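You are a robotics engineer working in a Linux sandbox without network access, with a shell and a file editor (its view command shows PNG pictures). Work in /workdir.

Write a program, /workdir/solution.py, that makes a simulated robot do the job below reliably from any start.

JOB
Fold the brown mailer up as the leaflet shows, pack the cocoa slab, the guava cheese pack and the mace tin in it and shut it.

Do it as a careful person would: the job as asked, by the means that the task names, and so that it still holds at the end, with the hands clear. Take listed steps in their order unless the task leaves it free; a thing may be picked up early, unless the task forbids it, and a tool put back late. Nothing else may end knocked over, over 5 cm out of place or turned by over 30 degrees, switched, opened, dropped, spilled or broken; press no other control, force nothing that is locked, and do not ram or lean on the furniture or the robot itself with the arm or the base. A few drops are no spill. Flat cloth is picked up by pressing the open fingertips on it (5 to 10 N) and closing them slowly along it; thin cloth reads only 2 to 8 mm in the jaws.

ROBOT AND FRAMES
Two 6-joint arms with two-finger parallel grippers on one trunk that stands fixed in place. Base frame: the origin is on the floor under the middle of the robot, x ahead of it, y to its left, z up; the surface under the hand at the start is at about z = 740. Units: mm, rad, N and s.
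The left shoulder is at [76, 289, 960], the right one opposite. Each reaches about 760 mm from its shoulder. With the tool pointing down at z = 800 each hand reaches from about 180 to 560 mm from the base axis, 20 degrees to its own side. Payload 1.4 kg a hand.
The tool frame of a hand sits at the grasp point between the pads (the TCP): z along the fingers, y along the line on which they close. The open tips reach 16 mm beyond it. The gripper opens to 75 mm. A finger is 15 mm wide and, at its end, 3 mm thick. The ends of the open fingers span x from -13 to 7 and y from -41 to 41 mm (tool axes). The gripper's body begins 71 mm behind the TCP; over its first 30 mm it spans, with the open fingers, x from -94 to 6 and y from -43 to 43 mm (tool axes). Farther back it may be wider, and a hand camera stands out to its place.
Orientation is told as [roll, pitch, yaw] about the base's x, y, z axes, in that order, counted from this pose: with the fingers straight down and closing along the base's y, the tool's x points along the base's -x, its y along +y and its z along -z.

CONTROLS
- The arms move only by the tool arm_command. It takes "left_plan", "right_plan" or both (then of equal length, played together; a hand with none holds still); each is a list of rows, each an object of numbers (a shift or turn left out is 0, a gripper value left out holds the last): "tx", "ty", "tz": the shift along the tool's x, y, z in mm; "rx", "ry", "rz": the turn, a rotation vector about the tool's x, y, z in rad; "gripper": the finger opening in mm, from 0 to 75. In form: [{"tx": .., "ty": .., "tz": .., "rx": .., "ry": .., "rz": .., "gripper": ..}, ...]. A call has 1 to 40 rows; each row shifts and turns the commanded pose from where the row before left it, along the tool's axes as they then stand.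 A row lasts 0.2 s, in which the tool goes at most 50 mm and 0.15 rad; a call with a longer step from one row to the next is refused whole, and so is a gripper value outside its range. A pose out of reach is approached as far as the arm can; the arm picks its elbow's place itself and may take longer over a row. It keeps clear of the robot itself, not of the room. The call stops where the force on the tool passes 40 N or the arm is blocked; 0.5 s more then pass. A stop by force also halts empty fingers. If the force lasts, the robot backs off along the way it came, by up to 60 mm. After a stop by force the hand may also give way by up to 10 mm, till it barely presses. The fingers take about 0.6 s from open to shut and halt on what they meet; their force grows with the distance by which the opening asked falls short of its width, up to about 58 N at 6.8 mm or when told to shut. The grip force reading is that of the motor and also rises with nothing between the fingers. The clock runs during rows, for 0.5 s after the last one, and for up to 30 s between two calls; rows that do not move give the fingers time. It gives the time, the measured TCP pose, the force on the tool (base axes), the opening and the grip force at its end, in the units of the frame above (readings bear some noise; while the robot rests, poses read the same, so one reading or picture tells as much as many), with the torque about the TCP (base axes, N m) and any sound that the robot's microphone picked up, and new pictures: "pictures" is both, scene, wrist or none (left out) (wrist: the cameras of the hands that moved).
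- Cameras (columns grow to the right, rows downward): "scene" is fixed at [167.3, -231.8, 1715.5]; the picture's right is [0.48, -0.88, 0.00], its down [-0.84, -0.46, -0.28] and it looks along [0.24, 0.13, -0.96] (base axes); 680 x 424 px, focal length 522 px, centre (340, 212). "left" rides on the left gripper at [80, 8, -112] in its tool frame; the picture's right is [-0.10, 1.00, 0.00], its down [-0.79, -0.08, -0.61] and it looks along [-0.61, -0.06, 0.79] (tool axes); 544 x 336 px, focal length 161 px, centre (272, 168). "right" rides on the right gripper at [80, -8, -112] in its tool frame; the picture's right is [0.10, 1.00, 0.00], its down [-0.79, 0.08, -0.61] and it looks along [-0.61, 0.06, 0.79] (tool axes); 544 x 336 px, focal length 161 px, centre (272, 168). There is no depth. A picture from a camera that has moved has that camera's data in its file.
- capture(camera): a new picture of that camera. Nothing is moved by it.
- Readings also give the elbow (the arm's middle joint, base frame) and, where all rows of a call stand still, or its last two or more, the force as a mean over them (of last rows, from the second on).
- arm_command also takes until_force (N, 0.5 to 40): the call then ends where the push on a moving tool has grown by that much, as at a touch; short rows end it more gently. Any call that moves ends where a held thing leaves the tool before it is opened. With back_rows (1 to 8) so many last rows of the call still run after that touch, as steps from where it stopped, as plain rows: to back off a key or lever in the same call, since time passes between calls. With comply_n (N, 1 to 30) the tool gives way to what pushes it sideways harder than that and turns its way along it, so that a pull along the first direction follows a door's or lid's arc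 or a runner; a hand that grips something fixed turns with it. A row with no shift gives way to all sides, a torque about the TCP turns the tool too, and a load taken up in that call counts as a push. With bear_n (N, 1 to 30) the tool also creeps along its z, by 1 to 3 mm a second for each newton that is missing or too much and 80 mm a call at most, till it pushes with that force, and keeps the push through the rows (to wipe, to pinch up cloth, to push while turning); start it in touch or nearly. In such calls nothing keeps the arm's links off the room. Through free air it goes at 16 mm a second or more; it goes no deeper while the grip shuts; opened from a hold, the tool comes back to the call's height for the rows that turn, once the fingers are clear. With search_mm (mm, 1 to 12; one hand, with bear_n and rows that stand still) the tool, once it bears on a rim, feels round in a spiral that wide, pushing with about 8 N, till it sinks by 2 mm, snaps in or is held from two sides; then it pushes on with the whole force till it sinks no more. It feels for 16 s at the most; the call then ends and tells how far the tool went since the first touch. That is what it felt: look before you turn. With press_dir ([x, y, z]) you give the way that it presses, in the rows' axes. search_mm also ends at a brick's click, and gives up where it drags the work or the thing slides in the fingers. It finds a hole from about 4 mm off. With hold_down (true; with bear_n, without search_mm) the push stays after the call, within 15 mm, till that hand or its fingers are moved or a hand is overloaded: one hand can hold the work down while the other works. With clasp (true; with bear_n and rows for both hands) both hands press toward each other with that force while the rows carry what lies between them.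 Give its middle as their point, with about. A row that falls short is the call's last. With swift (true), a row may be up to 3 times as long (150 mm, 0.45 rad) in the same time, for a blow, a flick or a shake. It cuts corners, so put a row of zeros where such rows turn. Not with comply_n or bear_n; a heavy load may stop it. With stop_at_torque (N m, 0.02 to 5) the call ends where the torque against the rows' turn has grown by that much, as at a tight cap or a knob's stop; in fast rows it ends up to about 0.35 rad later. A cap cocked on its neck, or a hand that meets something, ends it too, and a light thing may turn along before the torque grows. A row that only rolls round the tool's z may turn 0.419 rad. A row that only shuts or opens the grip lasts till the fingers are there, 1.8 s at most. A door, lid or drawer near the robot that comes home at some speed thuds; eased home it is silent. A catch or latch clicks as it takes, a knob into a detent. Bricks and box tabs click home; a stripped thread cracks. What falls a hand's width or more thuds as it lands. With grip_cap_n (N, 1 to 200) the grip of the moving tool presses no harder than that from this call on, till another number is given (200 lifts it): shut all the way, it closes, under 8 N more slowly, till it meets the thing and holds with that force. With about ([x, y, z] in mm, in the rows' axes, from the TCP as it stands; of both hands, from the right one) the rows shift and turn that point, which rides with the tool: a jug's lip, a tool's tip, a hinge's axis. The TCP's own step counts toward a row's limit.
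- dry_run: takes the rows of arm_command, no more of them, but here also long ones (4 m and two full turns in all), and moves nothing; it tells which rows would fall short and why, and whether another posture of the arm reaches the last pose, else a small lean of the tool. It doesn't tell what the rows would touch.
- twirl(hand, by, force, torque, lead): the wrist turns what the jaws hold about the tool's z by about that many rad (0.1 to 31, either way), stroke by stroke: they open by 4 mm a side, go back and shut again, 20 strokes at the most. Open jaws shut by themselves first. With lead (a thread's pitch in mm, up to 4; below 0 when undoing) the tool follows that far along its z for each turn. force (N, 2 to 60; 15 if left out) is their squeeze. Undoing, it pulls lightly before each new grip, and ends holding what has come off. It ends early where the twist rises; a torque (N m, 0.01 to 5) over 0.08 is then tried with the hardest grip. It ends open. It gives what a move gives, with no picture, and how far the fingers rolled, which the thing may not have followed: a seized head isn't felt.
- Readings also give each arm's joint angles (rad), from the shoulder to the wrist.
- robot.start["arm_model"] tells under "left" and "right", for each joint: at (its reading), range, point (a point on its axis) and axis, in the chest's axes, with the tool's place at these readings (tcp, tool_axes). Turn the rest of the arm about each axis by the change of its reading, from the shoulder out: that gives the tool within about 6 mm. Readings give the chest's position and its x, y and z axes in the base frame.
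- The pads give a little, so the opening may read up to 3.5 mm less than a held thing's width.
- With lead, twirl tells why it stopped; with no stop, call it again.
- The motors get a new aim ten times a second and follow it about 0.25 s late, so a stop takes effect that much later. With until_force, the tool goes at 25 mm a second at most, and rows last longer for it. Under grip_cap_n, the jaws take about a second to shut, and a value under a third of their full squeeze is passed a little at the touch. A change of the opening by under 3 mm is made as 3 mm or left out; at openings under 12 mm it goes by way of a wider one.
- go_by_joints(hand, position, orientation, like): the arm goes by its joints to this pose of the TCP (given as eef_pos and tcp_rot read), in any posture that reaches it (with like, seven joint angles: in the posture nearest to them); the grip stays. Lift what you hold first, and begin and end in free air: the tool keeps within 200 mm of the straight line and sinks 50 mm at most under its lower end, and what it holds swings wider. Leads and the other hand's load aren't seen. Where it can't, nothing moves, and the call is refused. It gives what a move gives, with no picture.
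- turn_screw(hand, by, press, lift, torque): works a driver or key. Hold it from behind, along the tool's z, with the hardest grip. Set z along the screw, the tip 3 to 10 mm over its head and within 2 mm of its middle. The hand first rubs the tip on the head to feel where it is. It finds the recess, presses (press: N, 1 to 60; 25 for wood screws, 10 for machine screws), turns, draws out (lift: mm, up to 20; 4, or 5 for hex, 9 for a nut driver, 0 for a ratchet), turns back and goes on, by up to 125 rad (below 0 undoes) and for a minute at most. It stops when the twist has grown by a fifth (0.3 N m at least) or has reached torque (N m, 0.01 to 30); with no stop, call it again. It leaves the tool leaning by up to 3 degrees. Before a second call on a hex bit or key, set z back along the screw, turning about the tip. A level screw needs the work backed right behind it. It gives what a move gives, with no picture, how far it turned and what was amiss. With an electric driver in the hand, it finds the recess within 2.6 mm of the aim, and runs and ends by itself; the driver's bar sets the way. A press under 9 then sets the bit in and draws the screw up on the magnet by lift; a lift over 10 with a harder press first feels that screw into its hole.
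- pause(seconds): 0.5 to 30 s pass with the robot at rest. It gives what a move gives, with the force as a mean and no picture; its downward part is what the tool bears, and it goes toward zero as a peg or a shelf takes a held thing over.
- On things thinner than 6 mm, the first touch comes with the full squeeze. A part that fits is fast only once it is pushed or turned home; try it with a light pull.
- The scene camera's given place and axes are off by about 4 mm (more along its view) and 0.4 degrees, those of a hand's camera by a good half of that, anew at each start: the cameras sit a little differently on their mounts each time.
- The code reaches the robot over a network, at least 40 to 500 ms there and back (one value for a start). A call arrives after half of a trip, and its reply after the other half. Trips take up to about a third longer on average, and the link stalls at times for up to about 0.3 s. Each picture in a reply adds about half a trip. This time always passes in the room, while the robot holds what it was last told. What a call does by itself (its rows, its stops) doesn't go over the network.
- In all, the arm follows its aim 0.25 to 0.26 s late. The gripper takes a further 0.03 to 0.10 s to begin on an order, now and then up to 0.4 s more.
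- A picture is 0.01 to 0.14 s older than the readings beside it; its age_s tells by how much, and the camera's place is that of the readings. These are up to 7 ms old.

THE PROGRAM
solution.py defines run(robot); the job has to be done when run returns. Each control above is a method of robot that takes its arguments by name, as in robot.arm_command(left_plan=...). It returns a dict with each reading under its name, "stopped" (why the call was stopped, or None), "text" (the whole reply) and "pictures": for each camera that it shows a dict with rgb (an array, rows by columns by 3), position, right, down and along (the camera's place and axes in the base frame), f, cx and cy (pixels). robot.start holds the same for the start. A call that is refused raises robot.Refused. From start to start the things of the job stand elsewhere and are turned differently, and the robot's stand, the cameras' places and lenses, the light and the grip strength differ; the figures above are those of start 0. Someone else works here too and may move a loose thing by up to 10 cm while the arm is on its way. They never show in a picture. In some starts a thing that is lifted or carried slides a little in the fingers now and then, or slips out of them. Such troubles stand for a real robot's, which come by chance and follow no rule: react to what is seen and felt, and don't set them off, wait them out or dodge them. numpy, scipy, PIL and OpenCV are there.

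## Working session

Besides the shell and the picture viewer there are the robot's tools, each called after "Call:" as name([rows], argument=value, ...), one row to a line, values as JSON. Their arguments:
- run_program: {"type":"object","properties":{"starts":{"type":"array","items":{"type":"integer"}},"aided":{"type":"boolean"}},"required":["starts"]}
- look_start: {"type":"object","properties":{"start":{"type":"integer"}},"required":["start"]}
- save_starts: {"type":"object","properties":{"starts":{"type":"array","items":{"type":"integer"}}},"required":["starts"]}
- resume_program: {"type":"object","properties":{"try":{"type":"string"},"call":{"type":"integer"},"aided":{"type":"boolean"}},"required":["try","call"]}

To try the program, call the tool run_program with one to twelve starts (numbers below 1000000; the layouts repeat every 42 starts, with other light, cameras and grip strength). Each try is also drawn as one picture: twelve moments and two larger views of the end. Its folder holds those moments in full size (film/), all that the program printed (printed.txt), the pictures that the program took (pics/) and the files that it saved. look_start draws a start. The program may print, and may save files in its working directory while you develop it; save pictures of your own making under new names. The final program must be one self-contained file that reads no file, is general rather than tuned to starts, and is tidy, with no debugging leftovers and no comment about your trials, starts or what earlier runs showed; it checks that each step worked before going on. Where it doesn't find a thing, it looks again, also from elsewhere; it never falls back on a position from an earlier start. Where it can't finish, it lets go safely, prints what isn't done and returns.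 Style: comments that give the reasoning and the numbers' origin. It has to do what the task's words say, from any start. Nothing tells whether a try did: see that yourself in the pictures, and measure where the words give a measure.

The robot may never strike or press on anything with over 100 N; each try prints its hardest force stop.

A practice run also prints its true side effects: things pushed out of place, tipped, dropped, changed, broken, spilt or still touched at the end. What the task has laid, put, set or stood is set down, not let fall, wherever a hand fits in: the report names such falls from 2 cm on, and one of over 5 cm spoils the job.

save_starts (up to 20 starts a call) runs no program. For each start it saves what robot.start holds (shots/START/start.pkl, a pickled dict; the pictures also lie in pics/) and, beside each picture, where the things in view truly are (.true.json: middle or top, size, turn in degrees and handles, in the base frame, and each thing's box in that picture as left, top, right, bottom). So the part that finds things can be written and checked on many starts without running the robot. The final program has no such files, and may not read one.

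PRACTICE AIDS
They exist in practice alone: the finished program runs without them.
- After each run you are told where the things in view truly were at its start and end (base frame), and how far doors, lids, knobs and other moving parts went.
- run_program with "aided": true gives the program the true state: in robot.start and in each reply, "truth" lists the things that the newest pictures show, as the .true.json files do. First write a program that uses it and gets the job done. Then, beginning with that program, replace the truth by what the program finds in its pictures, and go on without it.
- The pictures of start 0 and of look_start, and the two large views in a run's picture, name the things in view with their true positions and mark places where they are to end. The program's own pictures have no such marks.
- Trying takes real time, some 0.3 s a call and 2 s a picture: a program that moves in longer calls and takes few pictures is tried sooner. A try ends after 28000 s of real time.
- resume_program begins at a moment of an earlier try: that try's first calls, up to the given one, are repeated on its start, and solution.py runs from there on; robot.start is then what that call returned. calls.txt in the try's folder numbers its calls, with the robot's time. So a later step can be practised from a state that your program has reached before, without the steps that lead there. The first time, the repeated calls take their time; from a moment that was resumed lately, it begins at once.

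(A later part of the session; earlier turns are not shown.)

```bash
cd /workdir && cat src/50_motion.py src/60_watch.py
```

```text
# ---------------------------------------------------------------- moving

class Mover:
    """Plays poses on the robot.  Poses are given for the right hand in a frame, by default
    the mailer's as that hand last saw it, and are mirrored for the left."""
    ROW = .2  # s

    def __init__(self, robot):
        self.robot = robot
        self.arms = {side: Arm(side, robot.start) for side in HAND}
        self.mailer = None
        self.board = np.full(MAP_POINTS.shape[:2], 999, 'f4')  # distance from the leaflet
        self.clicks = 0

    def take(self, reply):
        for arm in self.arms.values():
            arm.read(reply)
        self.clicks += 'click' in str(reply.get('heard', ''))
        return reply

    def wait(self, seconds):
        self.take(self.robot.pause(seconds=seconds))

    def placed(self, side, pose, frame=None):
        return pose.mirrored(side).out_of(frame or self.arms[side].frame)

    def where(self, side, tool=TIP, frame=None):
        """The pose that the hand has reached."""
        arm = self.arms[side]
        return arm.actual(tool * (1, side, 1)).into(frame or arm.frame).mirrored(side)

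    def between(self, arm, start, seed, end, count):
        """Poses and joints along a straight line of the tool point.  Large turns follow the
        joints, so that the wrist never takes the short way into its stop."""
        origin, spin = start.tcp + start.axes @ end.tool, log_rot(start.axes.T @ end.axes)
        by_joints = (seed, arm.solve(end)[0]) if np.linalg.norm(spin) > 1 else None
        for part in np.arange(1, count + 1) / count:
            axes = start.axes @ rot(spin * part)
            if by_joints and part < 1:
                axes = arm.chain.forward(by_joints[0] + (by_joints[1] - by_joints[0]) * part)[1]
            pose = end.but(point=origin + (end.point - origin) * part, axes=axes,
                           force=start.force + (end.force - start.force) * part)
            seed = arm.solve(pose, seed)[0]
            yield pose, seed

    def play(self, plans, speed, **options):
        """plans: {side: poses in the base frame}; the hands go through theirs in step."""
        rows = {side: [] for side in plans}
        for k in range(max(map(len, plans.values()))):
            ends = {self.arms[side]: poses[min(k, len(poses) - 1)] for side, poses in plans.items()}
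            count = max(max(np.linalg.norm(end.point - arm.goal.tcp - arm.goal.axes @ end.tool) / (speed * self.ROW),
                            np.linalg.norm(log_rot(arm.goal.axes.T @ end.axes)) / .12,
                            np.linalg.norm(end.force - arm.goal.force) / 3, 1) for arm, end in ends.items())
            paths = [list(self.between(arm, arm.goal, arm.seed, end, int(np.ceil(count)))) for arm, end in ends.items()]
            for step in zip(*paths):
                commands = [arm.command_for(*part) for arm, part in zip(ends, step)]
                spins = [log_rot(arm.command[1].T @ axes) for arm, (_, axes) in zip(ends, commands)]
                shifts = [tcp - arm.command[0] for arm, (tcp, _) in zip(ends, commands)]
                pieces = int(max(np.linalg.norm(shifts, axis=1).max() / 49, np.linalg.norm(spins, axis=1).max() / .148)) + 1
                for arm, (pose, joints), command, shift, spin in zip(ends, step, commands, shifts, spins):
                    for piece in range(pieces):
                        axes = arm.command[1] @ rot(spin * piece / pieces)
                        row = dict(zip(('tx', 'ty', 'tz', 'rx', 'ry', 'rz'), (np.r_[shift @ axes, spin] / pieces).tolist()))
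                        rows[arm.side].append(row if pose.gap is None else {**row, 'gripper': float(pose.gap)})
                    arm.command, arm.goal, arm.seed = command, pose, joints
        for first in range(0, max(map(len, rows.values())), 40):
            reply = self.take(self.robot.arm_command(
                **{HAND[side] + '_plan': rows[side][first:first + 40] for side in rows}, **options))
            if reply['stopped']:
                for arm in self.arms.values():
                    arm.adopt_reading()
                raise Mishap(reply['stopped'])

    def move(self, side, poses, speed=100, frame=None, other=None, **options):
        """Go through the poses in straight lines, the other hand through `other` if given."""
        plans = {side: poses, **({-side: other} if other else {})}
        self.play({s: [self.placed(s, pose, frame) for pose in plan] for s, plan in plans.items()}, speed, **options)

    def sweep(self, side, path, *stages):
        """Follow path(angle, force) through these (angle, force) stages, 10 degrees at a time."""
        steps = [np.linspace(a, b, int(abs(b[0] - a[0]) / 10) + 2)[1:] for a, b in zip(stages, stages[1:])]
        self.move(side, [path(*step) for step in np.concatenate([stages[:1]] + steps)], 60)

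    def follow(self, side, poses, lead=np.zeros(3)):
        """Go through the poses one by one, aiming beyond each by as much as the soft arm has
        lagged so far.  Returns that lead."""
        for pose in poses:
            self.move(side, [pose.shifted(*lead)], 60)
            lead = lead + .8 * (pose.point - self.where(side, pose.tool).point)
            lead = lead * min(1, 35 / np.linalg.norm(lead))
        return lead

    def settle(self, side):
        """In free air the arm rests close to its command.  If not, the robot has cut a move
        short, and the reading is the better guess of what it now commands."""
        arm = self.arms[side]
        if np.linalg.norm(arm.tcp - arm.command[0]) > 6 or np.linalg.norm(log_rot(arm.axes.T @ arm.command[1])) > .04:
            goal = arm.goal
            arm.adopt_reading()
            self.play({side: [goal]}, 100)

    def room(self, arm, route, gap):
        """The least clearance along a route from the mailer, the table and the other arm."""
        other = self.arms[-arm.side]
        theirs, their_radii = other.spheres(other.seed, other.gap)
        frames = self.mailer.frames() if self.mailer else None
        start, seed, found = arm.goal, arm.seed, []
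        for end in route:
            count = np.linalg.norm(end.tcp - start.tcp) / 16 + np.linalg.norm(log_rot(start.axes.T @ end.axes)) / .13
            for pose, seed in self.between(arm, start, seed, end, int(count) + 1):
                centres, radii = arm.spheres(seed, gap)
                apart = np.linalg.norm(centres[::3, None] - theirs[::3], axis=2) - radii[::3, None] - their_radii[::3]
                found.append(min((centres[:, 2] - radii).min() - TABLE - 12, apart.min() - 50,
                                 (on_map(self.board, centres) - radii).min(),
                                 (card_distance(frames, centres) - radii).min() if frames else 99,
                                 25 - np.linalg.norm(arm.chain.forward(seed)[0] + arm.errors[6:9] - pose.tcp)))
            start = end
        return np.array(found)

    def route(self, side, target):
        """The first of some ways, from direct to high and wide, that keeps clear of everything."""
        arm = self.arms[side]
        frame = self.mailer or BENCH
        ends = [arm.goal.but(gap=target.gap, force=np.zeros(3)), target]
        ends = [pose.into(frame).mirrored(side) for pose in ends]
        gap = max(arm.gap, target.gap or 0)
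        best = -np.inf, None
        for wide, high, first in [(0, 0, 0)] + [(u, z, f) for u, z in ((0, 110), (200, 0), (0, 170), (230, 130), (270, 200), (0, 320))
                                                for f in ((0, 1, 2) if u and z else (0,))]:
            def via(pose, u, z):
                return pose.but(point=vec(max(pose.point[0], u) if u else pose.point[0], pose.point[1], max(pose.point[2], z)))
            way = [via(ends[0], wide * (first == 1), high * (first == 2)), via(ends[0], wide, high), via(ends[1], wide, high),
                   via(ends[1], wide * (first == 1), high * (first == 2)), ends[1]]
            way = [self.placed(side, pose, frame) for before, pose in zip(ends[:1] + way, way)
                   if pose is ends[1] or np.linalg.norm(pose.point - before.point) > 1 or pose.axes is not before.axes]
            room = self.room(arm, way, gap)
            # The ends are given, so less room is asked close to them.
            steps = np.arange(len(room))
            wanted = np.minimum(12, np.minimum(room[0] + 2 * steps, room[-1] + 2 * steps[::-1]))
            if (room - wanted).min() > best[0]:
                best = (room - wanted).min(), way
            if best[0] > -1:
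                break
        return best[1]

    def travel(self, side, pose, frame=None, speed=220):
        """Go through free air to a pose."""
        # A cap on the grip also slows empty jaws, so it is lifted whenever they are empty.
        options = {} if self.arms[side].holding else {'grip_cap_n': 200}
        self.play({side: self.route(side, self.placed(side, pose, frame))}, speed, **options)
        self.settle(side)

    def reaches(self, side, pose, frame=None):
        """Whether the hand can take this pose, clear of the leaflet, the trunk and its own shoulder."""
        arm = self.arms[side]
        joints, miss = arm.solve(self.placed(side, pose, frame))
        centres, radii = arm.spheres(joints, pose.gap or 0)
        tcp, axes = arm.chain.forward(joints - arm.joint_errors(joints, arm.errors))[:2]
        return (miss + np.linalg.norm(off_trunk(tcp, axes) - tcp) < 1 and (on_map(self.board, centres) - radii).min() > 12
                and apart(tcp + axes @ (95, 0, -112), arm.chain.points[0]) > 88)


# ---------------------------------------------------------------- looking, and learning the arms

def finger_apex(rgb, expected, reach=11):
    """The pixel of a dark fingertip's point against a bright ground, or None."""
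    left, top = np.rint(expected).astype(int) - reach
    grey = rgb[top:top + 2 * reach + 1, left:left + 2 * reach + 1].astype('f4').mean(-1)
    grey = cv2.resize(grey, None, fx=4, fy=4, interpolation=cv2.INTER_CUBIC)
    ground, finger = np.median(grey[:20]), np.percentile(grey[-20:], 10)
    _, labels = cv2.connectedComponents((grey < (ground + finger) / 2).astype('u1'))
    rows, columns = np.nonzero(labels == np.bincount(labels[-1], minlength=2)[1:].argmax() + 1)
    if finger > .55 * ground or len(rows) < 50 or rows.min() < 4:
        return None
    point = columns[rows < rows.min() + 8]
    return (vec(point.mean(), rows.min()) + .5) / 4 - .5 + (left, top) if np.ptp(point) <= 32 else None


def facing(target, axes, distance):
    """A pose from which the camera sees the target, just clear of the fingers."""
    return Pose(target - axes[:, 2] * distance + axes[:, 0] * (45, 45, 0), axes, 0)


# Wrist attitudes like those of the work, so that the arms' errors are learnt where they matter.
ATTITUDES = [aimed(85, 0, 90), aimed(85, 0, 0), aimed(45, 0, 90), aimed(42, 0, 0),
             aimed(40, 45, 50), aimed(50, 20, 125), aimed(60, 70, -40)]
FROM_SIDE = facing(vec(40, 20, 30), aimed(45, 0, 90), 190)
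FROM_CORNER = facing(vec(30, 10, 30), aimed(55, 40, 50), 190)
FROM_AFAR = facing(vec(30, 10, 70), aimed(35, 0, 90), 200)
FROM_ABOVE = facing(vec(60, -30, 30), aimed(80, 0, 45), 200)


class Watcher(Mover):
    """Keeps track of the mailer.  While it lies flat, each picture of it also teaches a Kalman
    filter the errors of that arm; the filter's state is both arms' errors and x, y, yaw."""
    ROUGH = (12, 3)  # slack in height and tilt for an arm whose errors are not yet known

    def __init__(self, robot):
        super().__init__(robot)
        self.covariance = np.diag(np.r_[Arm.SPREAD, Arm.SPREAD, 60, 60, 20] ** 2)
        self.tints = {side: [] for side in HAND}
        self.loose = {}   # creases that have been worked, and how far they may give
        self.work = None  # where the mailer is to lie while it is folded

    def snap(self, side):
        picture = self.robot.capture(camera=HAND[side])['pictures'][HAND[side]]
        return {**picture, 'joints': self.arms[side].joints}

    def view(self, side, picture):
        arm = self.arms[side]
        camera = arm.camera(picture, arm.errors)
        if len(self.tints[side]) < 8 and len(colours := table_colours(picture['rgb'], camera)) > 100:
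            self.tints[side].append(np.median(colours[:, 1:], 0))
        return View(picture['rgb'], camera, np.median(self.tints[side], 0) if self.tints[side] else vec(.08, -.18))

    def believe(self, side, mailer):
        self.mailer = mailer.level()
        for arm in self.arms.values():
            if arm.side == side or not arm.holding:
                arm.frame = self.mailer

    def filter(self, side, residual, noise, gate):
        """Update the filter so that residual(errors, blank) tends to zero, unless it is an outlier."""
        own = slice(0, 17) if side > 0 else slice(17, 34)
        state = np.r_[self.arms[1].errors, self.arms[-1].errors, self.mailer.origin[:2], self.mailer.yaw]
        miss = residual(state[own], state[34:])
        slopes = np.zeros((len(miss), len(state)))
        for k in np.r_[own, 34:37]:
            nudged = state + 1e-4 * np.eye(len(state))[k]
            slopes[:, k] = (residual(nudged[own], nudged[34:]) - miss) / 1e-4
        inverse = np.linalg.inv(slopes @ self.covariance @ slopes.T + noise)
        if miss @ inverse @ miss > gate:
            return False
        gain = self.covariance @ slopes.T @ inverse
        state = state - gain @ miss
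        self.covariance = self.covariance - gain @ slopes @ self.covariance
        for arm, errors in zip((self.arms[1], self.arms[-1]), (state[:17], state[17:34])):
            arm.errors = errors
            arm.goal = arm.actual(arm.goal.tool).but(gap=arm.goal.gap)
        self.believe(side, self.mailer.at(*state[34:]))
        return True

    def forget_place(self):
        self.covariance[34:, :] = self.covariance[:, 34:] = 0
        self.covariance[34:, 34:] = np.diag(vec(60, 60, 20) ** 2)

    def learn_fingers(self, side, picture):
        """The fingertips in the picture tell where the camera sits on the hand."""
        arm = self.arms[side]
        for k in (-1, 1) if arm.gap > 20 else (0,):
            tip = vec(6, k * (arm.gap / 2 + 1.7), 16)
            found = finger_apex(picture['rgb'], arm.camera(picture, arm.errors, True).project(tip))
            if found is not None:
                self.filter(side, lambda errors, _: arm.camera(picture, errors, True).project(tip) - found,
                            np.eye(2) * .5 ** 2, 14)

    def learn(self, side, picture):
        """Learn from a picture of the flat blank; False if it was not found in it."""
        arm, view = self.arms[side], self.view(side, picture)
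        for span in 24, 130:
            fit = track(view, self.mailer, {}, {}, span, self.ROUGH)
            if fit.share > .7 and fit.matched > 50:
                break
        else:
            return False

        def residual(errors, blank):
            camera = arm.camera(picture, errors)
            spin = camera.axes @ view.camera.axes.T
            origin = camera.place + spin @ (fit.mailer.origin - view.camera.place)
            return np.r_[origin - (*blank[:2], TABLE), log_rot(spin @ fit.mailer.axes @ turn(UP, -blank[2])) / DEG]

        # Friction leaves each posture off by about 0.8 mm and 0.35 degrees, whatever is learnt.
        lever = np.eye(6)
        lever[:3, 3:] = -skew(fit.mailer.origin - arm.tcp) * DEG
        noise = np.linalg.inv(fit.information) + lever @ np.diag(vec(.8, .8, .8, .35, .35, .35) ** 2) @ lever.T
        if not self.filter(side, residual, noise, 30):
            self.forget_place()  # the blank has been moved
            if not self.filter(side, residual, noise, 30):
                return False
        self.learn_fingers(side, picture)
        return True

    def aside(self, side):
        """Out of the other hand's way and view."""
        self.travel(side, Pose(vec(290, 360, 170), aimed(70, 0, 60), 0), BENCH)

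    def calibrate(self, side):
        """Look at the flat blank with the wrist turned in several ways."""
        self.aside(-side)
        middle = (self.mailer.middle - BENCH.origin) @ BENCH.axes * (side, 1, 1)
        seen = 0
        for axes in ATTITUDES:
            wanted = facing(middle, axes, 160)
            for part in np.linspace(0, 1, 6):
                pose = wanted.shifted(*(vec(170, 350) - wanted.point[:2]) * part, 0)
                u, v, _ = pose.point
                if -40 < u < 380 and 280 < v < 470 and self.reaches(side, pose, BENCH):
                    self.travel(side, pose, BENCH)
                    seen += self.learn(side, self.snap(side))
                    break
        return seen

    def angle(self, crease):
        return self.mailer.angles[crease]

    def expect(self, angles, give=6):
        """Note what a step should have done to these creases; pictures may correct it by about give."""
        self.mailer = self.mailer.folded(angles)
        self.loose.update(dict.fromkeys(angles, give))

    def see(self, side, ranges):
        """Find the mailer in a new picture, first near where it was, then up to 13 cm away."""
        view = self.view(side, self.snap(side))
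        for span in 24, 130:
            fit = track(view, self.mailer, self.loose, ranges, span)
            if fit.share > .62 and fit.matched > 25:
                self.believe(side, fit.mailer)
                return True
        return False

    def look(self, side, lookout=None, ranges=None):
        """Look at the mailer from the lookout or from here, and failing that from elsewhere."""
        for pose in lookout, FROM_CORNER, FROM_ABOVE, FROM_SIDE:
            if pose:
                self.travel(side, pose)
            if self.see(side, ranges or {}):
                return
        raise Failed('the mailer is not to be seen')

    def astray(self, distance=45, angle=14):
        """Whether the mailer lies too far from its work place."""
        return apart(self.mailer.origin, self.work.origin) > distance or abs(wrap(self.mailer.yaw - self.work.yaw)) > angle

    def approach(self, side, pose, anywhere=False):
        """Go to a pose near the card and make sure that the mailer still lies where it did."""
        for _ in range(4):
            self.look(side, pose)
            if self.astray() and not anywhere:
                raise Mishap('the mailer has been shifted')
            if np.linalg.norm(self.arms[side].goal.tcp - self.placed(side, pose).tcp) < 12:
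                return
        raise Mishap('the hand does not get to the mailer')

    def let_go(self, side):
        """Ease off, open the jaws a little and draw the hand back along its fingers."""
        arm = self.arms[side]
        here = self.where(side)
        opened = here.but(gap=min(arm.gap + 25, 75))
        arm.holding = None
        self.move(side, [here] + [opened] * 3 + [opened.backed(60).shifted(0, 0, 20)])

    def persist(self, what, attempt, done, tries=4):
        """Repeat an attempt until it has worked.  After a mishap both hands start afresh."""
        for _ in range(tries):
            if done():
                return
            try:
                attempt()
            except Mishap:
                for side in HAND:
                    self.let_go(side)
        if not done():
            raise Failed(what)
```

```bash
cd /workdir && cat src/90_close.py src/99_run.py src/10_base.py dev.py
```

```text
# ---------------------------------------------------------------- packing and shutting

LID_CREASE = BACK_CREASE + UP * WALL
WING_ATTITUDES = [(-30, 34, -5, 80), (0, 30, 0, 80), (40, 27, 5, 80), (70, 25, 15, 80), (100, 25, 30, 80),
                  (130, 25, 42, 65), (175, 25, 48, 45)]


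def behind_wing(angle, force=0):
    """Closed fingers on the outside of a wing of the upright lid, which gives forward a little."""
    along, onward = vec(cos(angle), -sin(angle), 0), vec(-sin(angle), -cos(angle), 0)
    crease = vec(WING_U, FLOOR_V + np.interp(angle, [0, 30, 70, 120], [0, -7, -6, 0]), 108)
    return Pose(crease + along * np.interp(angle, [30, 70], [44, 41]) - 5 * onward, scheduled(WING_ATTITUDES, angle),
                0, force=onward * force)


def lid_and_flap(lid, flap):
    """The flap's crease, and along the lid and along the flap, with the lid this far from upright."""
    along_lid, along_flap = risen(EY, 90 + lid)[0], risen(EY, 90 + lid + flap)[0]
    return LID_CREASE + LID * along_lid, along_lid, along_flap


def flap_pinch(lid, flap, gap=0):
    crease, _, along = lid_and_flap(lid, flap)
    return Pose(crease + 28 * along + 25 * EX, attitude(-EX * cos(58) - along * sin(58), EX - along), gap)


def cup(lid, flap, gap=44, down=3):
    """Open jaws over the corner of lid and flap; the front finger curls the flap under."""
    crease, _, along = lid_and_flap(lid, flap)
    point = crease + along * np.interp(lid, [0, 9, 56], [47, 43, 40]) + np.cross(along, EX) * CARD / 2 + 15 * EX
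    axes = turn(EY, np.interp(lid, [0, 56], [32, 15])) @ straddle(np.interp(lid, [0, 9, 20, 38, 56], [15, 2, 7, 8, 22]))
    return Pose(point, axes, gap, fingertip(gap, 1), -UP * down)


def on_lid(lid, back, tilt, gap, down):
    """The rear fingertip on the lid, this far back from its front edge."""
    crease, along, _ = lid_and_flap(lid, 0)
    return Pose(crease - along * back + np.cross(along, EX) * CARD / 2 + 15 * EX, turn(EY, 15) @ straddle(tilt),
                gap, fingertip(gap, -1), -UP * down)


class Packer(Folder):
    """Packs the goods and shuts the lid."""

    def __init__(self, robot):
        super().__init__(robot)
        self.packed = []

    def put_in(self, name):
        """One try at laying a good on the stack in the middle of the box."""
        place = self.sight(name)
        side, grip = self.hand_for(place), self.grip_for(place, [self.PACKING_TILT])
        if not grip:
            return self.set_aside(name)
        self.travel(-side, FROM_AFAR)
        if not self.pick(name, *grip, 22):
            return
        level = take(self.PACKING_TILT, CARD + THICK * len(self.packed) + 3).but(gap=None)
        pose = level.turned(EX, 10, UP * RIM)  # leaning, so that the wrist clears the flap
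        # Low as far as the box, then up beside it and in over the rim, in front of the wing.
        self.move(side, [level.but(point=vec(220, -12, 26))], 120)
        self.look(-side)
        self.arms[side].frame = self.mailer
        if not self.has(side, name):
            return self.let_go(side)
        self.move(side, [pose.but(point=vec(u, v, z)) for u, v, z in
                         [(175, -12, 28), (160, -12, 88), (27, -6, 88), (-3, 0, 82)]], 120)
        if self.put(side, name, pose, None, 90 - pose.point[2]):
            self.packed.append(name)
            del self.goods[name]
        self.move(side, [pose.but(point=vec(240, -20, 130))], 150)

    def pack(self, name):
        self.insist(f'the {name} could not be packed', partial(self.put_in, name), lambda: name in self.packed, 7)

    def lean(self):
        return self.angle('back') + self.angle('lid') - 90

    def push_wing(self, side):
        name = sided('wing', side)
        self.stand_by(side)
        self.hold(-side, HIGH_PINCH, 8)
        start = min(self.angle(name), 70) - 35
        self.approach(side, behind_wing(start).shifted(70, 0, 5))
        self.move(side, [behind_wing(start)], 120)
        self.sweep(side, behind_wing, (start, 0), (start + 50, 1.2), (100, 2), (150, 2.5), (178, 4))
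        self.wait(1)
        self.sweep(side, behind_wing, (178, 2), (70, 0))
        self.move(side, [behind_wing(70).shifted(70, -10, 20)], 120)
        self.release(-side)
        self.stand_by(-side)
        self.expect({name: 95, 'lid': self.angle('lid')})
        self.look(side, facing(vec(40, 30, 110), aimed(60, 60, 40), 150), {'lid': (-15, 30), name: (-10, 130)})

    def fold_wing(self, side):
        self.insist('a wing would not stay in', partial(self.push_wing, side),
                    lambda: self.angle(sided('wing', side)) > 84)

    def measure_lid(self, side):
        self.expect({name: self.angle(name) for name in ('lid', 'flap')})
        self.look(side, facing(vec(40, 0, 110), aimed(30, 0, 90), 170), {'lid': (-15, 100), 'flap': (-10, 130)})

    def bend_flap(self, side):
        """A flap that is still straight would tip the lid instead of folding, so it is bent in the jaws."""
        self.stand_by(-side)
        self.approach(side, flap_pinch(self.lean(), self.angle('flap'), 40).backed(50))
        self.move(side, [flap_pinch(self.lean(), self.angle('flap'), 40)], 80)
        self.shut_on(side, [flap_pinch(self.lean(), self.angle('flap'))] * 7, CARD, 15)
        self.move(side, [flap_pinch(0, flap) for flap in np.linspace(self.angle('flap'), 78, 9)[1:]], 80)
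        self.wait(12)
        opened = flap_pinch(0, 45, 30)
        self.move(side, [flap_pinch(0, flap) for flap in (65, 55, 45)] + [opened] * 3 + [opened.backed(60)], 80)
        self.measure_lid(side)

    def tuck(self, side):
        """Curl the flap to 116 degrees and bring the lid down with it until the flap's edge is
        behind the front wall; then the rear finger takes over and presses the lid home."""
        self.travel(-side, FROM_AFAR)
        lid, flap = max(self.lean(), 0), self.angle('flap')
        self.approach(side, cup(lid, flap - 8, 70, 0).shifted(90, -10, 25))
        self.move(side, [cup(lid, flap - 8, 70, 0).shifted(0, -8, 12)], 120)
        # The jaws stay wide until the rear finger has passed down behind the lid.
        stages = [(0, 38, 70, 0), (3, 50, 70, 1), (6, 62, 70, 2), (8, 75, 70, 2.5), (9, 90, 70, 3), (9, 100, 70, 3),
                  (9, 101, 58, 3), (10, 103, 48, 3), (13, 110, 45, 3), (17, 116, 44, 3)]
        poses = [cup(max(lid, l), f, gap, down) for l, f, gap, down in stages if f > flap - 5]
        poses += [cup(l, 116) for l in (22, 28, 34, 40, 45, 50) if l > lid]
        poses += [on_lid(*stage) for stage in [(53, 44, 20, 45, 3), (58, 46, 18, 45, 3), (63, 47, 16, 45, 3),
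                                               (67, 48, 14, 45, 3), (71, 48, 12, 52, 3), (74, 46, 10, 62, 3),
                                               (78, 45, 8, 75, 4), (83, 44, 5, 75, 5), (88, 43, 2, 75, 7), (90, 43, 2, 75, 12)]]
        self.follow(side, poses)
        self.wait(10)
        here = self.where(side)
        self.move(side, [here, here.shifted(30, 0, 90)], 80)
        self.wait(3)
        self.measure_lid(side)

    def shut(self):
        self.insist('the flap would not bend', partial(self.bend_flap, 1), lambda: self.angle('flap') > 25)
        self.insist('the lid would not stay shut', partial(self.tuck, 1), lambda: self.lean() > 84)

    def hands_clear(self):
        for side in HAND:
            if self.arms[side].holding:
                self.let_go(side)
        for side in HAND:
            self.aside(side)

    def steps(self):
        return [('finding the things', self.take_stock),
                ('clearing the table', self.clear_table),
                ('laying the blank out', self.lay_out),
                ('the front wall', self.raise_front),
                ('the back wall', self.raise_back),
                ('setting the box square', lambda: self.square_up(-self.lead_side)),
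                ('the first side', lambda: self.fold_side(self.lead_side)),
                ('the second side', lambda: self.fold_side(-self.lead_side)),
                *[(f'packing the {name}', partial(self.pack, name)) for name in GOODS],
                *[(f'the {HAND[side]} wing', partial(self.fold_wing, side)) for side in HAND],
                ('shutting the lid', self.shut)]


def run(robot):
    packer = Packer(robot)
    steps = packer.steps()
    for k, (_, step) in enumerate(steps):
        try:
            step()
        except (Failed, Mishap, robot.Refused) as trouble:
            print(f'Stopped: {trouble}. Not done: {", ".join(name for name, _ in steps[k:])}.')
            break
    else:
        print('The mailer is folded, packed and shut.')
    try:
        packer.hands_clear()
    except (Mishap, robot.Refused) as trouble:
        print(f'The hands could not be drawn clear: {trouble}.')
"""Fold the die-cut mailer, pack the three goods and shut it.

The two hand cameras do all the seeing: a jointed model of the blank is fitted to their
pictures, which gives its place, the angle of every crease and the errors of the arms.
Card springs back, so each crease is folded well past its mark, looked at and corrected.

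Units are mm, N and s; creases and tool attitudes are in degrees.  The mailer's own frame
has its origin on the table under the floor's middle, u to the right, v toward the lid and
z up.  Moves are written for the right hand (side +1) and mirrored for the left (side -1).
"""
from collections import namedtuple
from dataclasses import dataclass, field, replace
from functools import partial
from operator import attrgetter, itemgetter

import cv2
import numpy as np
from scipy.optimize import least_squares
from scipy.spatial.transform import Rotation

DEG = np.pi / 180
TABLE = 740.0
HAND = {1: 'right', -1: 'left'}


class Failed(Exception):
    """A step that cannot be completed."""


class Mishap(Exception):
    """A bump, a slip or a missed grip: the attempt is given up, and the step is tried again."""


def vec(*values):
    return np.array(values, float)


EX, EY, UP = np.eye(3)


def unit(v):
    return np.asarray(v, float) / np.linalg.norm(v)


def apart(a, b):
    """The distance between points as seen from above."""
    return np.linalg.norm((a - b)[..., :2], axis=-1)


def cos(degrees):
    return np.cos(degrees * DEG)


def sin(degrees):
    return np.sin(degrees * DEG)


def wrap(degrees):
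    return (degrees + 180) % 360 - 180


def skew(v):
    return np.array([[0, -v[2], v[1]], [v[2], 0, -v[0]], [-v[1], v[0], 0]])


def rot(rotvec):
    angle = np.sqrt(np.dot(rotvec, rotvec)) + 1e-12
    k = skew(np.asarray(rotvec) / angle)
    return np.eye(3) + np.sin(angle) * k + (1 - np.cos(angle)) * k @ k


def turn(axis, degrees):
    return rot(np.asarray(axis) * degrees * DEG)


def log_rot(matrix):
    return Rotation.from_matrix(matrix).as_rotvec()


def nearest_rotation(matrix):
    u, _, v = np.linalg.svd(matrix)
    return u @ v


import sys,pickle,time,os,glob,traceback,inspect; sys.path.insert(0,'/workdir')
import numpy as np, main as M
np.set_printoptions(precision=1,suppress=True,linewidth=200)
TN={'front':'front wall','back':'back wall','lid':'lid','flap':'tuck flap'}
for m,w in('+','right '),('-','left '): TN.update({k+m:w+v for k,v in{'front ear':'front ear','back ear':'back ear','outer':'outer wall','top':'wall top','inner':'inner wall','wing':'lid wing'}.items()})
def sh(k): return k.replace('front ear','fe').replace('back ear','be').replace('outer','o').replace('inner','i').replace('top','t').replace('wing','w').replace('front','F').replace('back','B')
def note(*a):
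    with open('dev.txt','a') as f: print(*a,file=f)
def who(): return '/'.join([f.name for f in traceback.extract_stack() if f.filename.endswith('main.py') and f.name not in('move','play','persist','<lambda>','<listcomp>','take','snap','go')][1:][-3:])
class Rec:
    def __init__(s,robot,n=0,ever=None):
        s.rb=robot; s.start=robot.start; s.Refused=robot.Refused; s.ever=ever or {}; s.n=n; s.t=0; s.last={}; s.p=None; s.force=False; s.keep('start',{},robot.start)
    def angles(s): return {k:s.ever[v]['now'] for k,v in TN.items() if v in s.ever}
    def state(s):
        m=s.ever.get('brown mailer'); d={sh(k):round(v) for k,v in s.angles().items()}
        if m: d['at']=(*map(int,m['centre']),int(m['yaw']),m['tilt'])
        for g in M.GOODS:
            if g in s.ever: t=s.ever[g]; d[g[:5]]=(*map(int,t['centre']),int(t['yaw']),t['tilt'])
        return d
    def keep(s,name,kw,r):
        s.r=r; s.ever.update({t['name'].replace('brown mailer ',''):t for t in r.get('truth',[])}); s.t=r.get('time_s',s.t)
        with open('log.pkl','ab') as f: pickle.dump(dict(r,call=name,n=s.n),f)
        d=s.state(); ch={k:v for k,v in d.items() if np.abs(np.array(v)-np.array(s.last.get(k,0))).max()>=2}; s.last.update(ch)
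        x=[f'CLIP {k[:5]} {r[k].split('(')[1][:80].replace('the arm ','')}' for k in r if ' hand' in k and not k.startswith('stop')]+([f"STOP {r['stopped'][11:82].replace('the force on the tool passed its limit','')}"] if r.get('stopped') else [])+([f"HEARD {r['heard']}"] if r.get('heard') else [])
        if name=='arm_command' and s.p:
            for sd,h in M.HAND.items():
                if h+'_plan' in kw and (ch or x):
                    a=s.p.arms[sd]; a.read(r); x.append(f"{h[0]}{s.p.where(sd,a.goal.tool*(1,sd,1)).point.round().astype(int)}g{a.gap:.1f}")
        if ch or x: note(f'  {s.n} {s.t:.0f}s',who(),' '.join(f'{k}={v}' for k,v in ch.items()).replace(', ',','),*x)
        if any(k.startswith(('CLIP','STOP')) for k in x): print('  ',s.n,who(),x[0][:100])
    def __getattr__(s,name):
        def f(**kw):
            if name=='arm_command' and s.force: kw['pictures']='wrist'
            r=getattr(s.rb,name)(**kw); s.n+=1; s.keep(name,kw,r); return r
        return f
class Dev(M.Packer):
    step=0
    def mark(s,tag):
        rb=s.robot; d={k:v for k,v in s.__dict__.items() if k!='robot'}
        pickle.dump(dict(d=d,t=rb.t,n=rb.n,ever=rb.ever,tcp=s.arms[1].tcp),open(f'ck{rb.n}.pkl','wb')); note(f'@{rb.n} {rb.t:.0f}s',tag)
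    def persist(s,what,attempt,done,tries=4):
        k=[0]
        def go():
            k[0]+=1; s.mark(f'try {k[0]}: {what}')
            try: attempt()
            except M.Mishap as e: note(f'  {s.robot.n} MISHAP',str(e)[:60]); print('  ',s.robot.n,'MISHAP',str(e)[:40]); raise
        try: super().persist(what,go,done,tries)
        finally: s.counts.append(k[0])
    def see(s,side,ranges):
        view=s.view(side,s.snap(side)); before=s.mailer; s._v=view
        pickle.dump((view.rgb,view.camera,np.median(s.tints[side],0),before,s.loose,ranges,s.robot.angles(),s.robot.ever.get('brown mailer'),who()),open(f'see{s.robot.n}.pkl','wb'))
        s.view=lambda *a:view; s.snap=lambda *a:None; tr=M.track; fits=[]
        M.track=lambda *a,**k:(fits.append(tr(*a,**k)),fits[-1])[1]
        try: ok=super().see(side,ranges)
        finally: del s.view,s.snap,s._v; M.track=tr
        f=fits[-1]; T=s.robot.angles(); m=s.robot.ever['brown mailer']
        bad=' '.join(f'{sh(k)}:{v:.0f}/{T[k]:.0f}' for k,v in f.mailer.angles.items() if k in T and (k in ranges or abs(v-T[k])>5))
        note(f'  {s.robot.n} see {M.HAND[side][0]}',who(),'ok' if ok else 'BAD',len(fits),f'{f.share:.2f}/{f.matched:.0f}',np.r_[f.mailer.origin[:2]-m['centre'][:2],M.wrap(f.mailer.yaw-m['yaw'])].round().astype(int),bad)
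        return ok
    def follow(s,side,poses,lead=np.zeros(3)):
        for pose in poses:
            lead=super().follow(side,[pose],lead); keep=s.mailer,[a.frame for a in s.arms.values()]
            T=s.robot.angles(); s.mailer=s.mailer.folded({k:T[k] for k in('lid','flap')})
            s.see(-side,{'lid':(T['lid']-15,T['lid']+25),'flap':(T['flap']-30,T['flap']+30)})
            s.mailer=keep[0]
            for a,f in zip(s.arms.values(),keep[1]): a.frame=f
        return lead
def drive(robot,stop=99,force=(),hook=None):
    t=robot.start.get('time_s',0); p=Dev.__new__(Dev)
    if t>0:
        for f in sorted(glob.glob('/workdir/runs/*/ck*.pkl'),key=os.path.getmtime)[::-1]:
            if f.split('/')[-2].split('start')[1]!=os.getcwd().split('start')[-1]: continue
            c=pickle.load(open(f,'rb'))
            if abs(c['t']-t)<.5 and np.abs(c['tcp']-robot.start['right_eef_pos']).max()<1.5: break
        else: raise SystemExit('no checkpoint')
        rb=Rec(robot,c['n'],c['ever']); Dev.__init__(p,type('R',(),{'start':pickle.load(open('/workdir/shots/34/start.pkl','rb'))})); p.__dict__.update(c['d']); p.robot=rb
    else: rb=Rec(robot); Dev.__init__(p,rb)
    rb.p=p; t0=time.time(); out=[]
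    if hook: hook(p)
    try:
        for k,(name,st) in enumerate(p.steps()):
            if k<p.step: continue
            if k>=stop: p.step=k; p.mark('END'); break
            p.step=k; p.counts=[]; rb.force=k in force; p.mark('STEP '+name); n=rb.n; st(); out.append(f'{k}@{n}{p.counts}'.replace(' ',''))
        else: p.hands_clear(); out.append('DONE')
    except Exception as e:
        out.append(f'{k}@{n}{p.counts} FAIL {type(e).__name__} {e}'); note(traceback.format_exc()[-700:])
    for c in('left','right','scene'): rb.capture(camera=c)
    print(*out,f'n={rb.n} {rb.t:.0f}s real {time.time()-t0:.0f}s'); note('FINAL',rb.state())
def load(d):
    L=[]
    with open(d+'/log.pkl','rb') as f:
        while True:
            try: L.append(pickle.load(f))
            except EOFError: return L
```

```bash
cd /workdir && cat src/20_model.py src/30_vision.py
```

```text
# ---------------------------------------------------------------- the mailer

# The die-cut's outline, measured from pictures of the flat blank.  Panels of the right half
# end in '+', those of the left in '-'.  A crease's angle is 0 when flat and 90 when home.
CARD = 2.8
FLOOR_U, FLOOR_V = 83.3, 51.5       # half sizes of the floor
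WALL, LID, FLAP = 65.0, 99.5, 58.7  # from each panel's crease to its far edge
EAR_U, WING_U = 79.8, 72.0          # creases of the ears and of the lid's wings
BLANK_RADIUS = 237.0
RIM = WALL + CARD / 2               # height of the box


def die_cut():
    """name: (parent, point on the crease, its axis, outline anticlockwise)"""
    def flip(points):
        return [(-u, v) for u, v in points][::-1]

    def both(points):
        return points + flip(points)

    panels = {
        'floor': (None, (0, 0), (1, 0), both([(83.3, -51.5), (83.3, 51.5)])),
        'front': ('floor', (0, -51.5), (-1, 0),
                  both([(.1, -106.5), (7.5, -109.5), (11, -117.5), (79.8, -117.5), (79.8, -51.5)])),
        'back': ('floor', (0, 51.5), (1, 0), both([(79.8, 51.5), (79.8, 116.5)])),
        'lid': ('back', (0, 116.5), (1, 0), both([(72, 116.5), (72, 216)])),
        'flap': ('lid', (0, 216), (1, 0), both([(68.5, 216), (68.5, 256), (63.5, 268), (53, 274.7)])),
    }
    ear = [(79.8, 55), (127.7, 55.5), (127.7, 99.5), (100, 114), (79.8, 114.5)]
    half = [
        ('front ear', 'front', 79.8, [(u, -v) for u, v in ear][::-1]),
        ('back ear', 'back', 79.8, ear),
        ('outer', 'floor', 83.3, [(83.3, -53), (148.3, -53), (148.3, 53), (83.3, 53)]),
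        ('top', 'outer', 148.3, [(148.3, -49), (155, -49), (155, 49), (148.3, 49)]),
        ('inner', 'top', 155, [(155, -49), (219, -45), (219, 45), (155, 49)]),
        ('wing', 'lid', 72, [(72, 118), (90, 124), (105, 134), (118, 147), (128, 160),
                             (128, 190.3), (72, 207.5)]),
    ]
    for side, mark in (1, '+'), (-1, '-'):
        for name, parent, u, outline in half:
            panels[name + mark] = (parent if parent in panels else parent + mark, (u * side, 0),
                                   (0, -side), outline if side > 0 else flip(outline))
    return panels


def sided(name, side):
    return name + ('+' if side > 0 else '-')


def panel_map():
    """The number of the panel at each mm of the flat blank, -1 beside it."""
    grid = np.full((512, 512), -1, np.int16)
    for k, (*_, outline) in enumerate(PANELS.values()):
        cv2.fillPoly(grid, [np.rint((np.array(outline) + MAP_ORIGIN) * 8).astype(int)], k, shift=3)
    return grid


def rim_samples():
    """Points every 6 mm along all panels' edges, their outward normals and their panels."""
    found = []
    for k, (*_, outline) in enumerate(PANELS.values()):
        for a, b in zip(np.array(outline), np.roll(outline, -1, 0)):
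            length = np.linalg.norm(b - a)
            along = (b - a) / length
            found += [(*(a + along * t), 0, along[1], -along[0], 0, k)
                      for t in np.linspace(3, length - 3, int(length // 6)) if length > 9]
    found = np.array(found)
    return found[:, :3], found[:, 3:6], found[:, 6].astype(int)


def carried_by(name):
    """The panels that move when this crease does."""
    return [name] + [n for child, p in PANELS.items() if p[0] == name for n in carried_by(child)]


PANELS = die_cut()
NAMES = list(PANELS)
MAP_ORIGIN = vec(256, 176)
PANEL_MAP = panel_map()
RIM_POINT, RIM_NORMAL, RIM_PANEL = rim_samples()
CARRIES = {name: np.isin(NAMES, carried_by(name)) for name in NAMES}


@dataclass(frozen=True)
class Mailer:
    """The mailer's frame in the base frame, and its creases."""
    origin: np.ndarray
    axes: np.ndarray
    angles: dict = field(default_factory=lambda: dict.fromkeys(NAMES, 0.0))

    @property
    def yaw(self):
        return np.arctan2(self.axes[1, 0], self.axes[0, 0]) / DEG

    @property
    def middle(self):
        """The middle of the flat blank, which lies within BLANK_RADIUS of it."""
        return self.origin + self.axes[:, 1] * 45

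    def at(self, x, y, yaw):
        return replace(self, origin=vec(x, y, TABLE), axes=turn(UP, yaw))

    def level(self):
        return self.at(*self.origin[:2], self.yaw)

    def folded(self, angles):
        return replace(self, angles={**self.angles, **angles})

    def frames(self):
        """Rotation and shift of each panel from the flat drawing to the base frame."""
        found = {'floor': (self.axes, self.origin + self.axes[:, 2] * CARD / 2)}
        for name in NAMES[1:]:
            parent, point, axis, _ = PANELS[name]
            fold, point = turn(vec(*axis, 0), self.angles[name]), vec(*point, 0)
            axes, shift = found[parent]
            found[name] = axes @ fold, shift + axes @ (point - fold @ point)
        return tuple(np.array(part) for part in zip(*found.values()))


def cast(frames, eye, rays):
    """The first panel that each ray meets (-1: none), and after how many ray lengths."""
    axes, shifts = frames
    start = np.einsum('ki,kij->kj', eye - shifts, axes)[:, None]
    along = rays @ axes
    reach = -start[..., 2] / (along[..., 2] + 1e-9)
    cell = np.clip(start[..., :2] + along[..., :2] * reach[..., None] + MAP_ORIGIN + .5, 0, 511).astype(int)
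    hit = (PANEL_MAP[cell[..., 1], cell[..., 0]] == np.arange(len(axes))[:, None]) & (reach > 0)
    reach = np.where(hit, reach, np.inf)
    return np.where(hit.any(0), reach.argmin(0), -1), reach.min(0)


def panel_distances():
    """For each panel, the distance from it of each mm of the flat drawing."""
    return np.array([cv2.distanceTransform((PANEL_MAP != k).astype('u1'), cv2.DIST_L2, 3) for k in range(len(NAMES))])


PANEL_DISTANCES = panel_distances()


def card_distance(frames, points):
    local = (points - frames[1][:, None]) @ frames[0]
    spot = local[..., :2] + MAP_ORIGIN
    cell = np.rint(np.clip(spot, 0, 511)).astype(int)
    aside = PANEL_DISTANCES[np.arange(len(NAMES))[:, None], cell[..., 1], cell[..., 0]]
    aside = aside + np.linalg.norm(spot - cell, axis=-1)
    return np.hypot(aside, local[..., 2]).min(0) - CARD / 2


# ---------------------------------------------------------------- seeing the mailer

@dataclass(frozen=True)
class Camera:
    place: np.ndarray
    axes: np.ndarray
    focal: float
    centre: np.ndarray

    def project(self, points):
        local = (points - self.place) @ self.axes
        return local[..., :2] / np.maximum(local[..., 2:], 1e-3) * self.focal + self.centre

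    def rays(self, pixels):
        flat = (pixels - self.centre) / self.focal
        return np.concatenate([flat, np.ones_like(flat[..., :1])], -1) @ self.axes.T

    def on_plane(self, pixels, z):
        rays = self.rays(pixels)
        return self.place + rays * (z - self.place[2]) / np.minimum(rays[..., 2:], -1e-6)


def sample(image, pixels):
    """Interpolated values at a 2-D array of pixels; zeros outside the picture."""
    pixels = np.clip(pixels, -9, 9999).astype('f4')
    return cv2.remap(image, pixels[..., 0], pixels[..., 1], cv2.INTER_LINEAR)


def pixel_grid(rgb, step=1):
    return np.mgrid[:rgb.shape[0]:step, :rgb.shape[1]:step][::-1].transpose(1, 2, 0).astype(float)


def log_colours(rgb):
    """Per pixel: log green, log red/green, log blue/green."""
    logs = np.log(rgb.astype('f4') + 6)
    tint = cv2.GaussianBlur(logs[..., ::2] - logs[..., 1:2], (0, 0), .9)
    return np.dstack([cv2.GaussianBlur(logs[..., 1], (0, 0), .6), tint])


def table_colours(rgb, camera):
    """Samples of the bare table, the brightest thing in the work area, without burnt-out ones."""
    spots = camera.on_plane(pixel_grid(rgb, 4), TABLE)
    inside = (abs(spots[..., 0] - 410) < 140) & (abs(spots[..., 1]) < 480) & (rgb[::4, ::4].max(-1) < 248)
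    colours = log_colours(rgb)[::4, ::4][inside]
    return colours[colours[:, 0] >= np.percentile(colours[:, 0], 65)] if len(colours) else colours


class View:
    """One picture, with its colours counted from the table's, which cancels light and cast."""

    def __init__(self, rgb, camera, table_tint):
        self.rgb, self.camera = rgb, camera
        colours = log_colours(rgb)
        self.light = colours[..., 0] - np.percentile(colours[..., 0], 85)
        self.red, self.blue = (colours[..., 1:] - table_tint).transpose(2, 0, 1).astype('f4')
        # Card is 0.10 redder than the table (more in shade); the table itself varies by 0.03.
        card = np.clip((self.red - .025) / .05, 0, 1)
        # Dark and colourless is a gripper, which may hide card: no evidence either way.
        dark = ((self.light < -.95) & (abs(self.red) < .13)).astype('u1')
        dark = cv2.dilate(cv2.morphologyEx(dark, cv2.MORPH_OPEN, np.ones((5, 5))), np.ones((3, 3)))
        self.known = (1 - dark).astype('f4')
        self.card = card * self.known
        self.layers = np.dstack([self.light, np.clip(self.red, -.1, .4), self.card, self.known]).astype('f4')


Edges = namedtuple('Edges', 'point panel pixel normal length outline')


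def visible_edges(mailer, camera, use):
    """Edge points of the panels marked in use that the camera should see as a line."""
    frames = mailer.frames()
    chosen = use[RIM_PANEL]
    panel = RIM_PANEL[chosen]
    axes = frames[0][panel]
    point = np.einsum('nij,nj->ni', axes, RIM_POINT[chosen]) + frames[1][panel]
    out, face = np.einsum('nij,nj->ni', axes, RIM_NORMAL[chosen]), axes[:, :, 2]
    middle = camera.project(point)
    along = camera.project(point + np.cross(face, out)) - middle
    scale = np.linalg.norm(along, axis=1) + 1e-9
    normal = along[:, ::-1] * (1, -1) / scale[:, None]
    normal *= np.sign(((camera.project(point + out) - middle) * normal).sum(1))[:, None]
    front, _ = cast(frames, camera.place, point - 2 * out - camera.place)
    # Of the cut edge's two rims, the one further out in the picture is the panel's border.
    point = point + face * CARD / 2 * np.sign(((camera.project(point + face) - middle) * normal).sum(1))[:, None]
    pixel, depth = camera.project(point), (point - camera.place) @ camera.axes[:, 2]
    beyond = camera.rays(pixel + normal * np.maximum(2, 4 * camera.focal / np.maximum(depth, 40))[:, None])
    behind, distance = cast(frames, camera.place, beyond)
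    flush = (abs((frames[0][behind, :, 2] * face).sum(1)) > cos(30)) & (behind >= 0)
    hit = camera.place + beyond * np.minimum(distance, 1e4)[:, None]
    flush &= abs(((hit - point) * face).sum(1)) < 6
    keep = (front == panel) & ~flush & (depth > 40) & (abs(pixel - camera.centre) < camera.centre - 3).all(1)
    return Edges(point[keep], panel[keep], pixel[keep], normal[keep],
                 np.minimum(scale[keep] * 6, 4) / 4, behind[keep] < 0)


def edge_evidence(view, edges, reach):
    """Across each edge, for shifts of up to reach pixels: how much it looks like that edge
    (0 to 1), whether the place is in sight, and whether both sides are card."""
    offsets = np.arange(-reach - 4, reach + 5)[:, None]
    line = edges.pixel[:, None] + offsets * edges.normal[:, None]
    aside = (edges.normal[:, ::-1] * (1, -1))[:, None]
    profile = sum(sample(view.layers, line + k * aside) for k in (-1.2, 0, 1.2)) / 3
    windows = np.lib.stride_tricks.sliding_window_view(profile, 9, axis=1)
    step = windows[:, :, :2] @ vec(0, -.15, -.3, -.55, 0, .55, .3, .15, 0)
    contrast = np.hypot(step[..., 0], 2.5 * step[..., 1])
    inside, outside = windows[:, :, 2, :3].mean(-1), windows[:, :, 2, 6:].mean(-1)
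    known = windows[:, :, 3, 1:8].min(-1) > .5
    gate = np.where(edges.outline[:, None], np.clip(1.3 * (inside - outside), 0, 1), .8 * inside * outside)
    return known * gate * contrast / (contrast + .25), known, inside * outside


def agreement(view, mailer, use):
    """Above zero where the picture bears these panels out, below where it denies them."""
    edges = visible_edges(mailer, view.camera, use)
    if not len(edges.panel):
        return 0.0
    evidence, known, all_card = edge_evidence(view, edges, 2)
    best = (evidence * vec(.6, .9, 1, .9, .6)).max(1)
    expected = np.where(edges.outline, .25, .45 - .3 * all_card[:, 2])
    return float((edges.length * known[:, 2] * (best - expected)).sum())


def slide(view, mailer, use, span, swing, step):
    """The best place on a grid of shifts and turns: card inside the outline, none outside."""
    camera = view.camera
    edges = visible_edges(mailer, camera, use)
    point, pixel, normal = (part[edges.outline] for part in (edges.point, edges.pixel, edges.normal))
    if len(point) < 10:
        return mailer
    thin = slice(None, None, 1 + len(point) // 120)
    depth = ((point - camera.place) @ camera.axes[:, 2])[thin, None]
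    margin = normal[thin] * (.8 * step * camera.focal / depth + 1.5)
    probes = np.array([camera.place + camera.rays(pixel[thin] + k * margin) * depth for k in (-1, 1)])
    grid = np.arange(-span, span + 1, step)
    shifts = np.stack(np.meshgrid(grid, grid, [0]), -1).reshape(-1, 1, 3)
    signed = (2 * view.card - 1) * view.known * (view.red < .45)
    best = -np.inf, None, None
    for angle in np.arange(-swing, swing + .1, step * .45):
        inner, outer = (probes - mailer.origin) @ turn(UP, angle).T + mailer.origin
        score = (sample(signed, camera.project(inner + shifts))
                 - sample(signed, camera.project(outer + shifts))).mean(1)
        score -= .04 * ((shifts[:, 0] / span) ** 2).sum(1) + .04 * (angle / swing) ** 2
        if score.max() > best[0]:
            best = score.max(), shifts[score.argmax(), 0], angle
    return replace(mailer, origin=mailer.origin + best[1], axes=turn(UP, best[2]) @ mailer.axes)


Fit = namedtuple('Fit', 'mailer information matched share doubt')


def refine(view, mailer, use, loose, slack, reaches):
    """Fit the mailer's pose and creases to the picture's edges by robust least squares.
    loose: the spread allowed to each crease; slack: that of its height (mm) and tilt."""
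    camera, names = view.camera, list(loose)
    prior = 1 / np.r_[40, 40, slack[0], slack[1], slack[1], 15, [loose[n] for n in names]] ** 2
    total = np.zeros(len(prior))
    for reach in reaches:
        edges = visible_edges(mailer, camera, use)
        if len(edges.panel) < 12:
            return Fit(mailer, np.diag(prior)[:6, :6], 0, 0, loose)
        evidence, known, _ = edge_evidence(view, edges, reach + 1)
        offsets, rows = np.arange(-reach - 1, reach + 2), np.arange(len(evidence))
        peak = (evidence * np.exp(-.3 * (offsets / reach) ** 2))[:, 1:-1].argmax(1) + 1
        before, best, after = (evidence[rows, peak + k] for k in (-1, 0, 1))
        miss = offsets[peak] + np.clip(.5 * (before - after) / np.minimum(before - 2 * best + after, -1e-6), -1, 1)
        weight = edges.length * np.clip((best - .15) / .25, 0, 1) * np.where(edges.outline, 1, .4)
        # How each point moves across its edge in the picture, per mm or degree of each unknown.
        axes, shifts = mailer.frames()
        moves = [np.broadcast_to(a, edges.point.shape) for a in np.eye(3)]
        moves += [np.cross(a * DEG, edges.point - mailer.origin) for a in np.eye(3)]
        for name in names:
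            k, (_, point, axis, _) = NAMES.index(name), PANELS[name]
            arm = edges.point - shifts[k] - axes[k] @ vec(*point, 0)
            moves.append(np.cross(axes[k] @ vec(*axis, 0) * DEG, arm) * CARRIES[name][edges.panel, None])
        slopes = ((camera.project(edges.point + .1 * np.array(moves)) - edges.pixel) * edges.normal).sum(-1).T / .1
        change = np.zeros(len(prior))
        for spread in np.maximum(.8, .6 * reach * .75 ** np.arange(5)):
            trust = weight / (1 + ((miss - slopes @ change) / (1.5 * spread)) ** 2) ** 2 / spread ** 2
            # Neighbouring points share their errors, so eight of them count as one.
            information = slopes.T @ (slopes * trust[:, None]) / 8 + np.diag(prior)
            change = np.linalg.solve(information, slopes.T @ (trust * miss) / 8 - prior * total)
        total += change
        mailer = Mailer(mailer.origin + change[:3], rot(change[3:6] * DEG) @ mailer.axes, mailer.angles)
        mailer = mailer.folded({n: mailer.angles[n] + c for n, c in zip(names, change[6:])})
    matched = (edges.length * edges.outline * (best > .2) * (abs(miss - slopes @ change) < 1.5)).sum()
    possible = (edges.length * edges.outline * known[:, reach + 1]).sum()
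    doubt = dict(zip(names, np.sqrt(np.diag(np.linalg.inv(information)))[6:]))
    return Fit(mailer, information[:6, :6], matched, matched / max(possible, 1), doubt)


def track(view, mailer, loose, ranges, span=24, slack=(2.5, .6)):
    """Find the mailer near where it was.  ranges: {crease: (low, high)} of those just worked."""
    use = ~np.any([CARRIES[n] for n in ranges] + [np.zeros(len(NAMES), bool)], 0)
    steady = {n: s for n, s in loose.items() if use[NAMES.index(n)]}
    if span > 40:
        mailer = slide(view, mailer, use, span, 36, 10)
    mailer = slide(view, mailer, use, 24, 9, 4)
    fit = refine(view, mailer, use, steady, slack, (8, 5, 3))
    mailer = fit.mailer
    for name in sorted(ranges, key=NAMES.index):
        later = [CARRIES[n] for n in ranges if n != name and CARRIES[name][NAMES.index(n)]]
        moving = CARRIES[name] & ~np.any(later + [~CARRIES[name]], 0)
        trials = np.arange(*ranges[name], 1.5 if name in ('back', 'lid') else 3)
        scores = [agreement(view, mailer.folded({name: a}), moving | use) for a in trials]
        mailer = mailer.folded({name: trials[np.argmax(scores)]})
    return refine(view, mailer, np.ones(len(NAMES), bool), {**loose, **dict.fromkeys(ranges, 12)}, slack, (4, 3, 2))
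```

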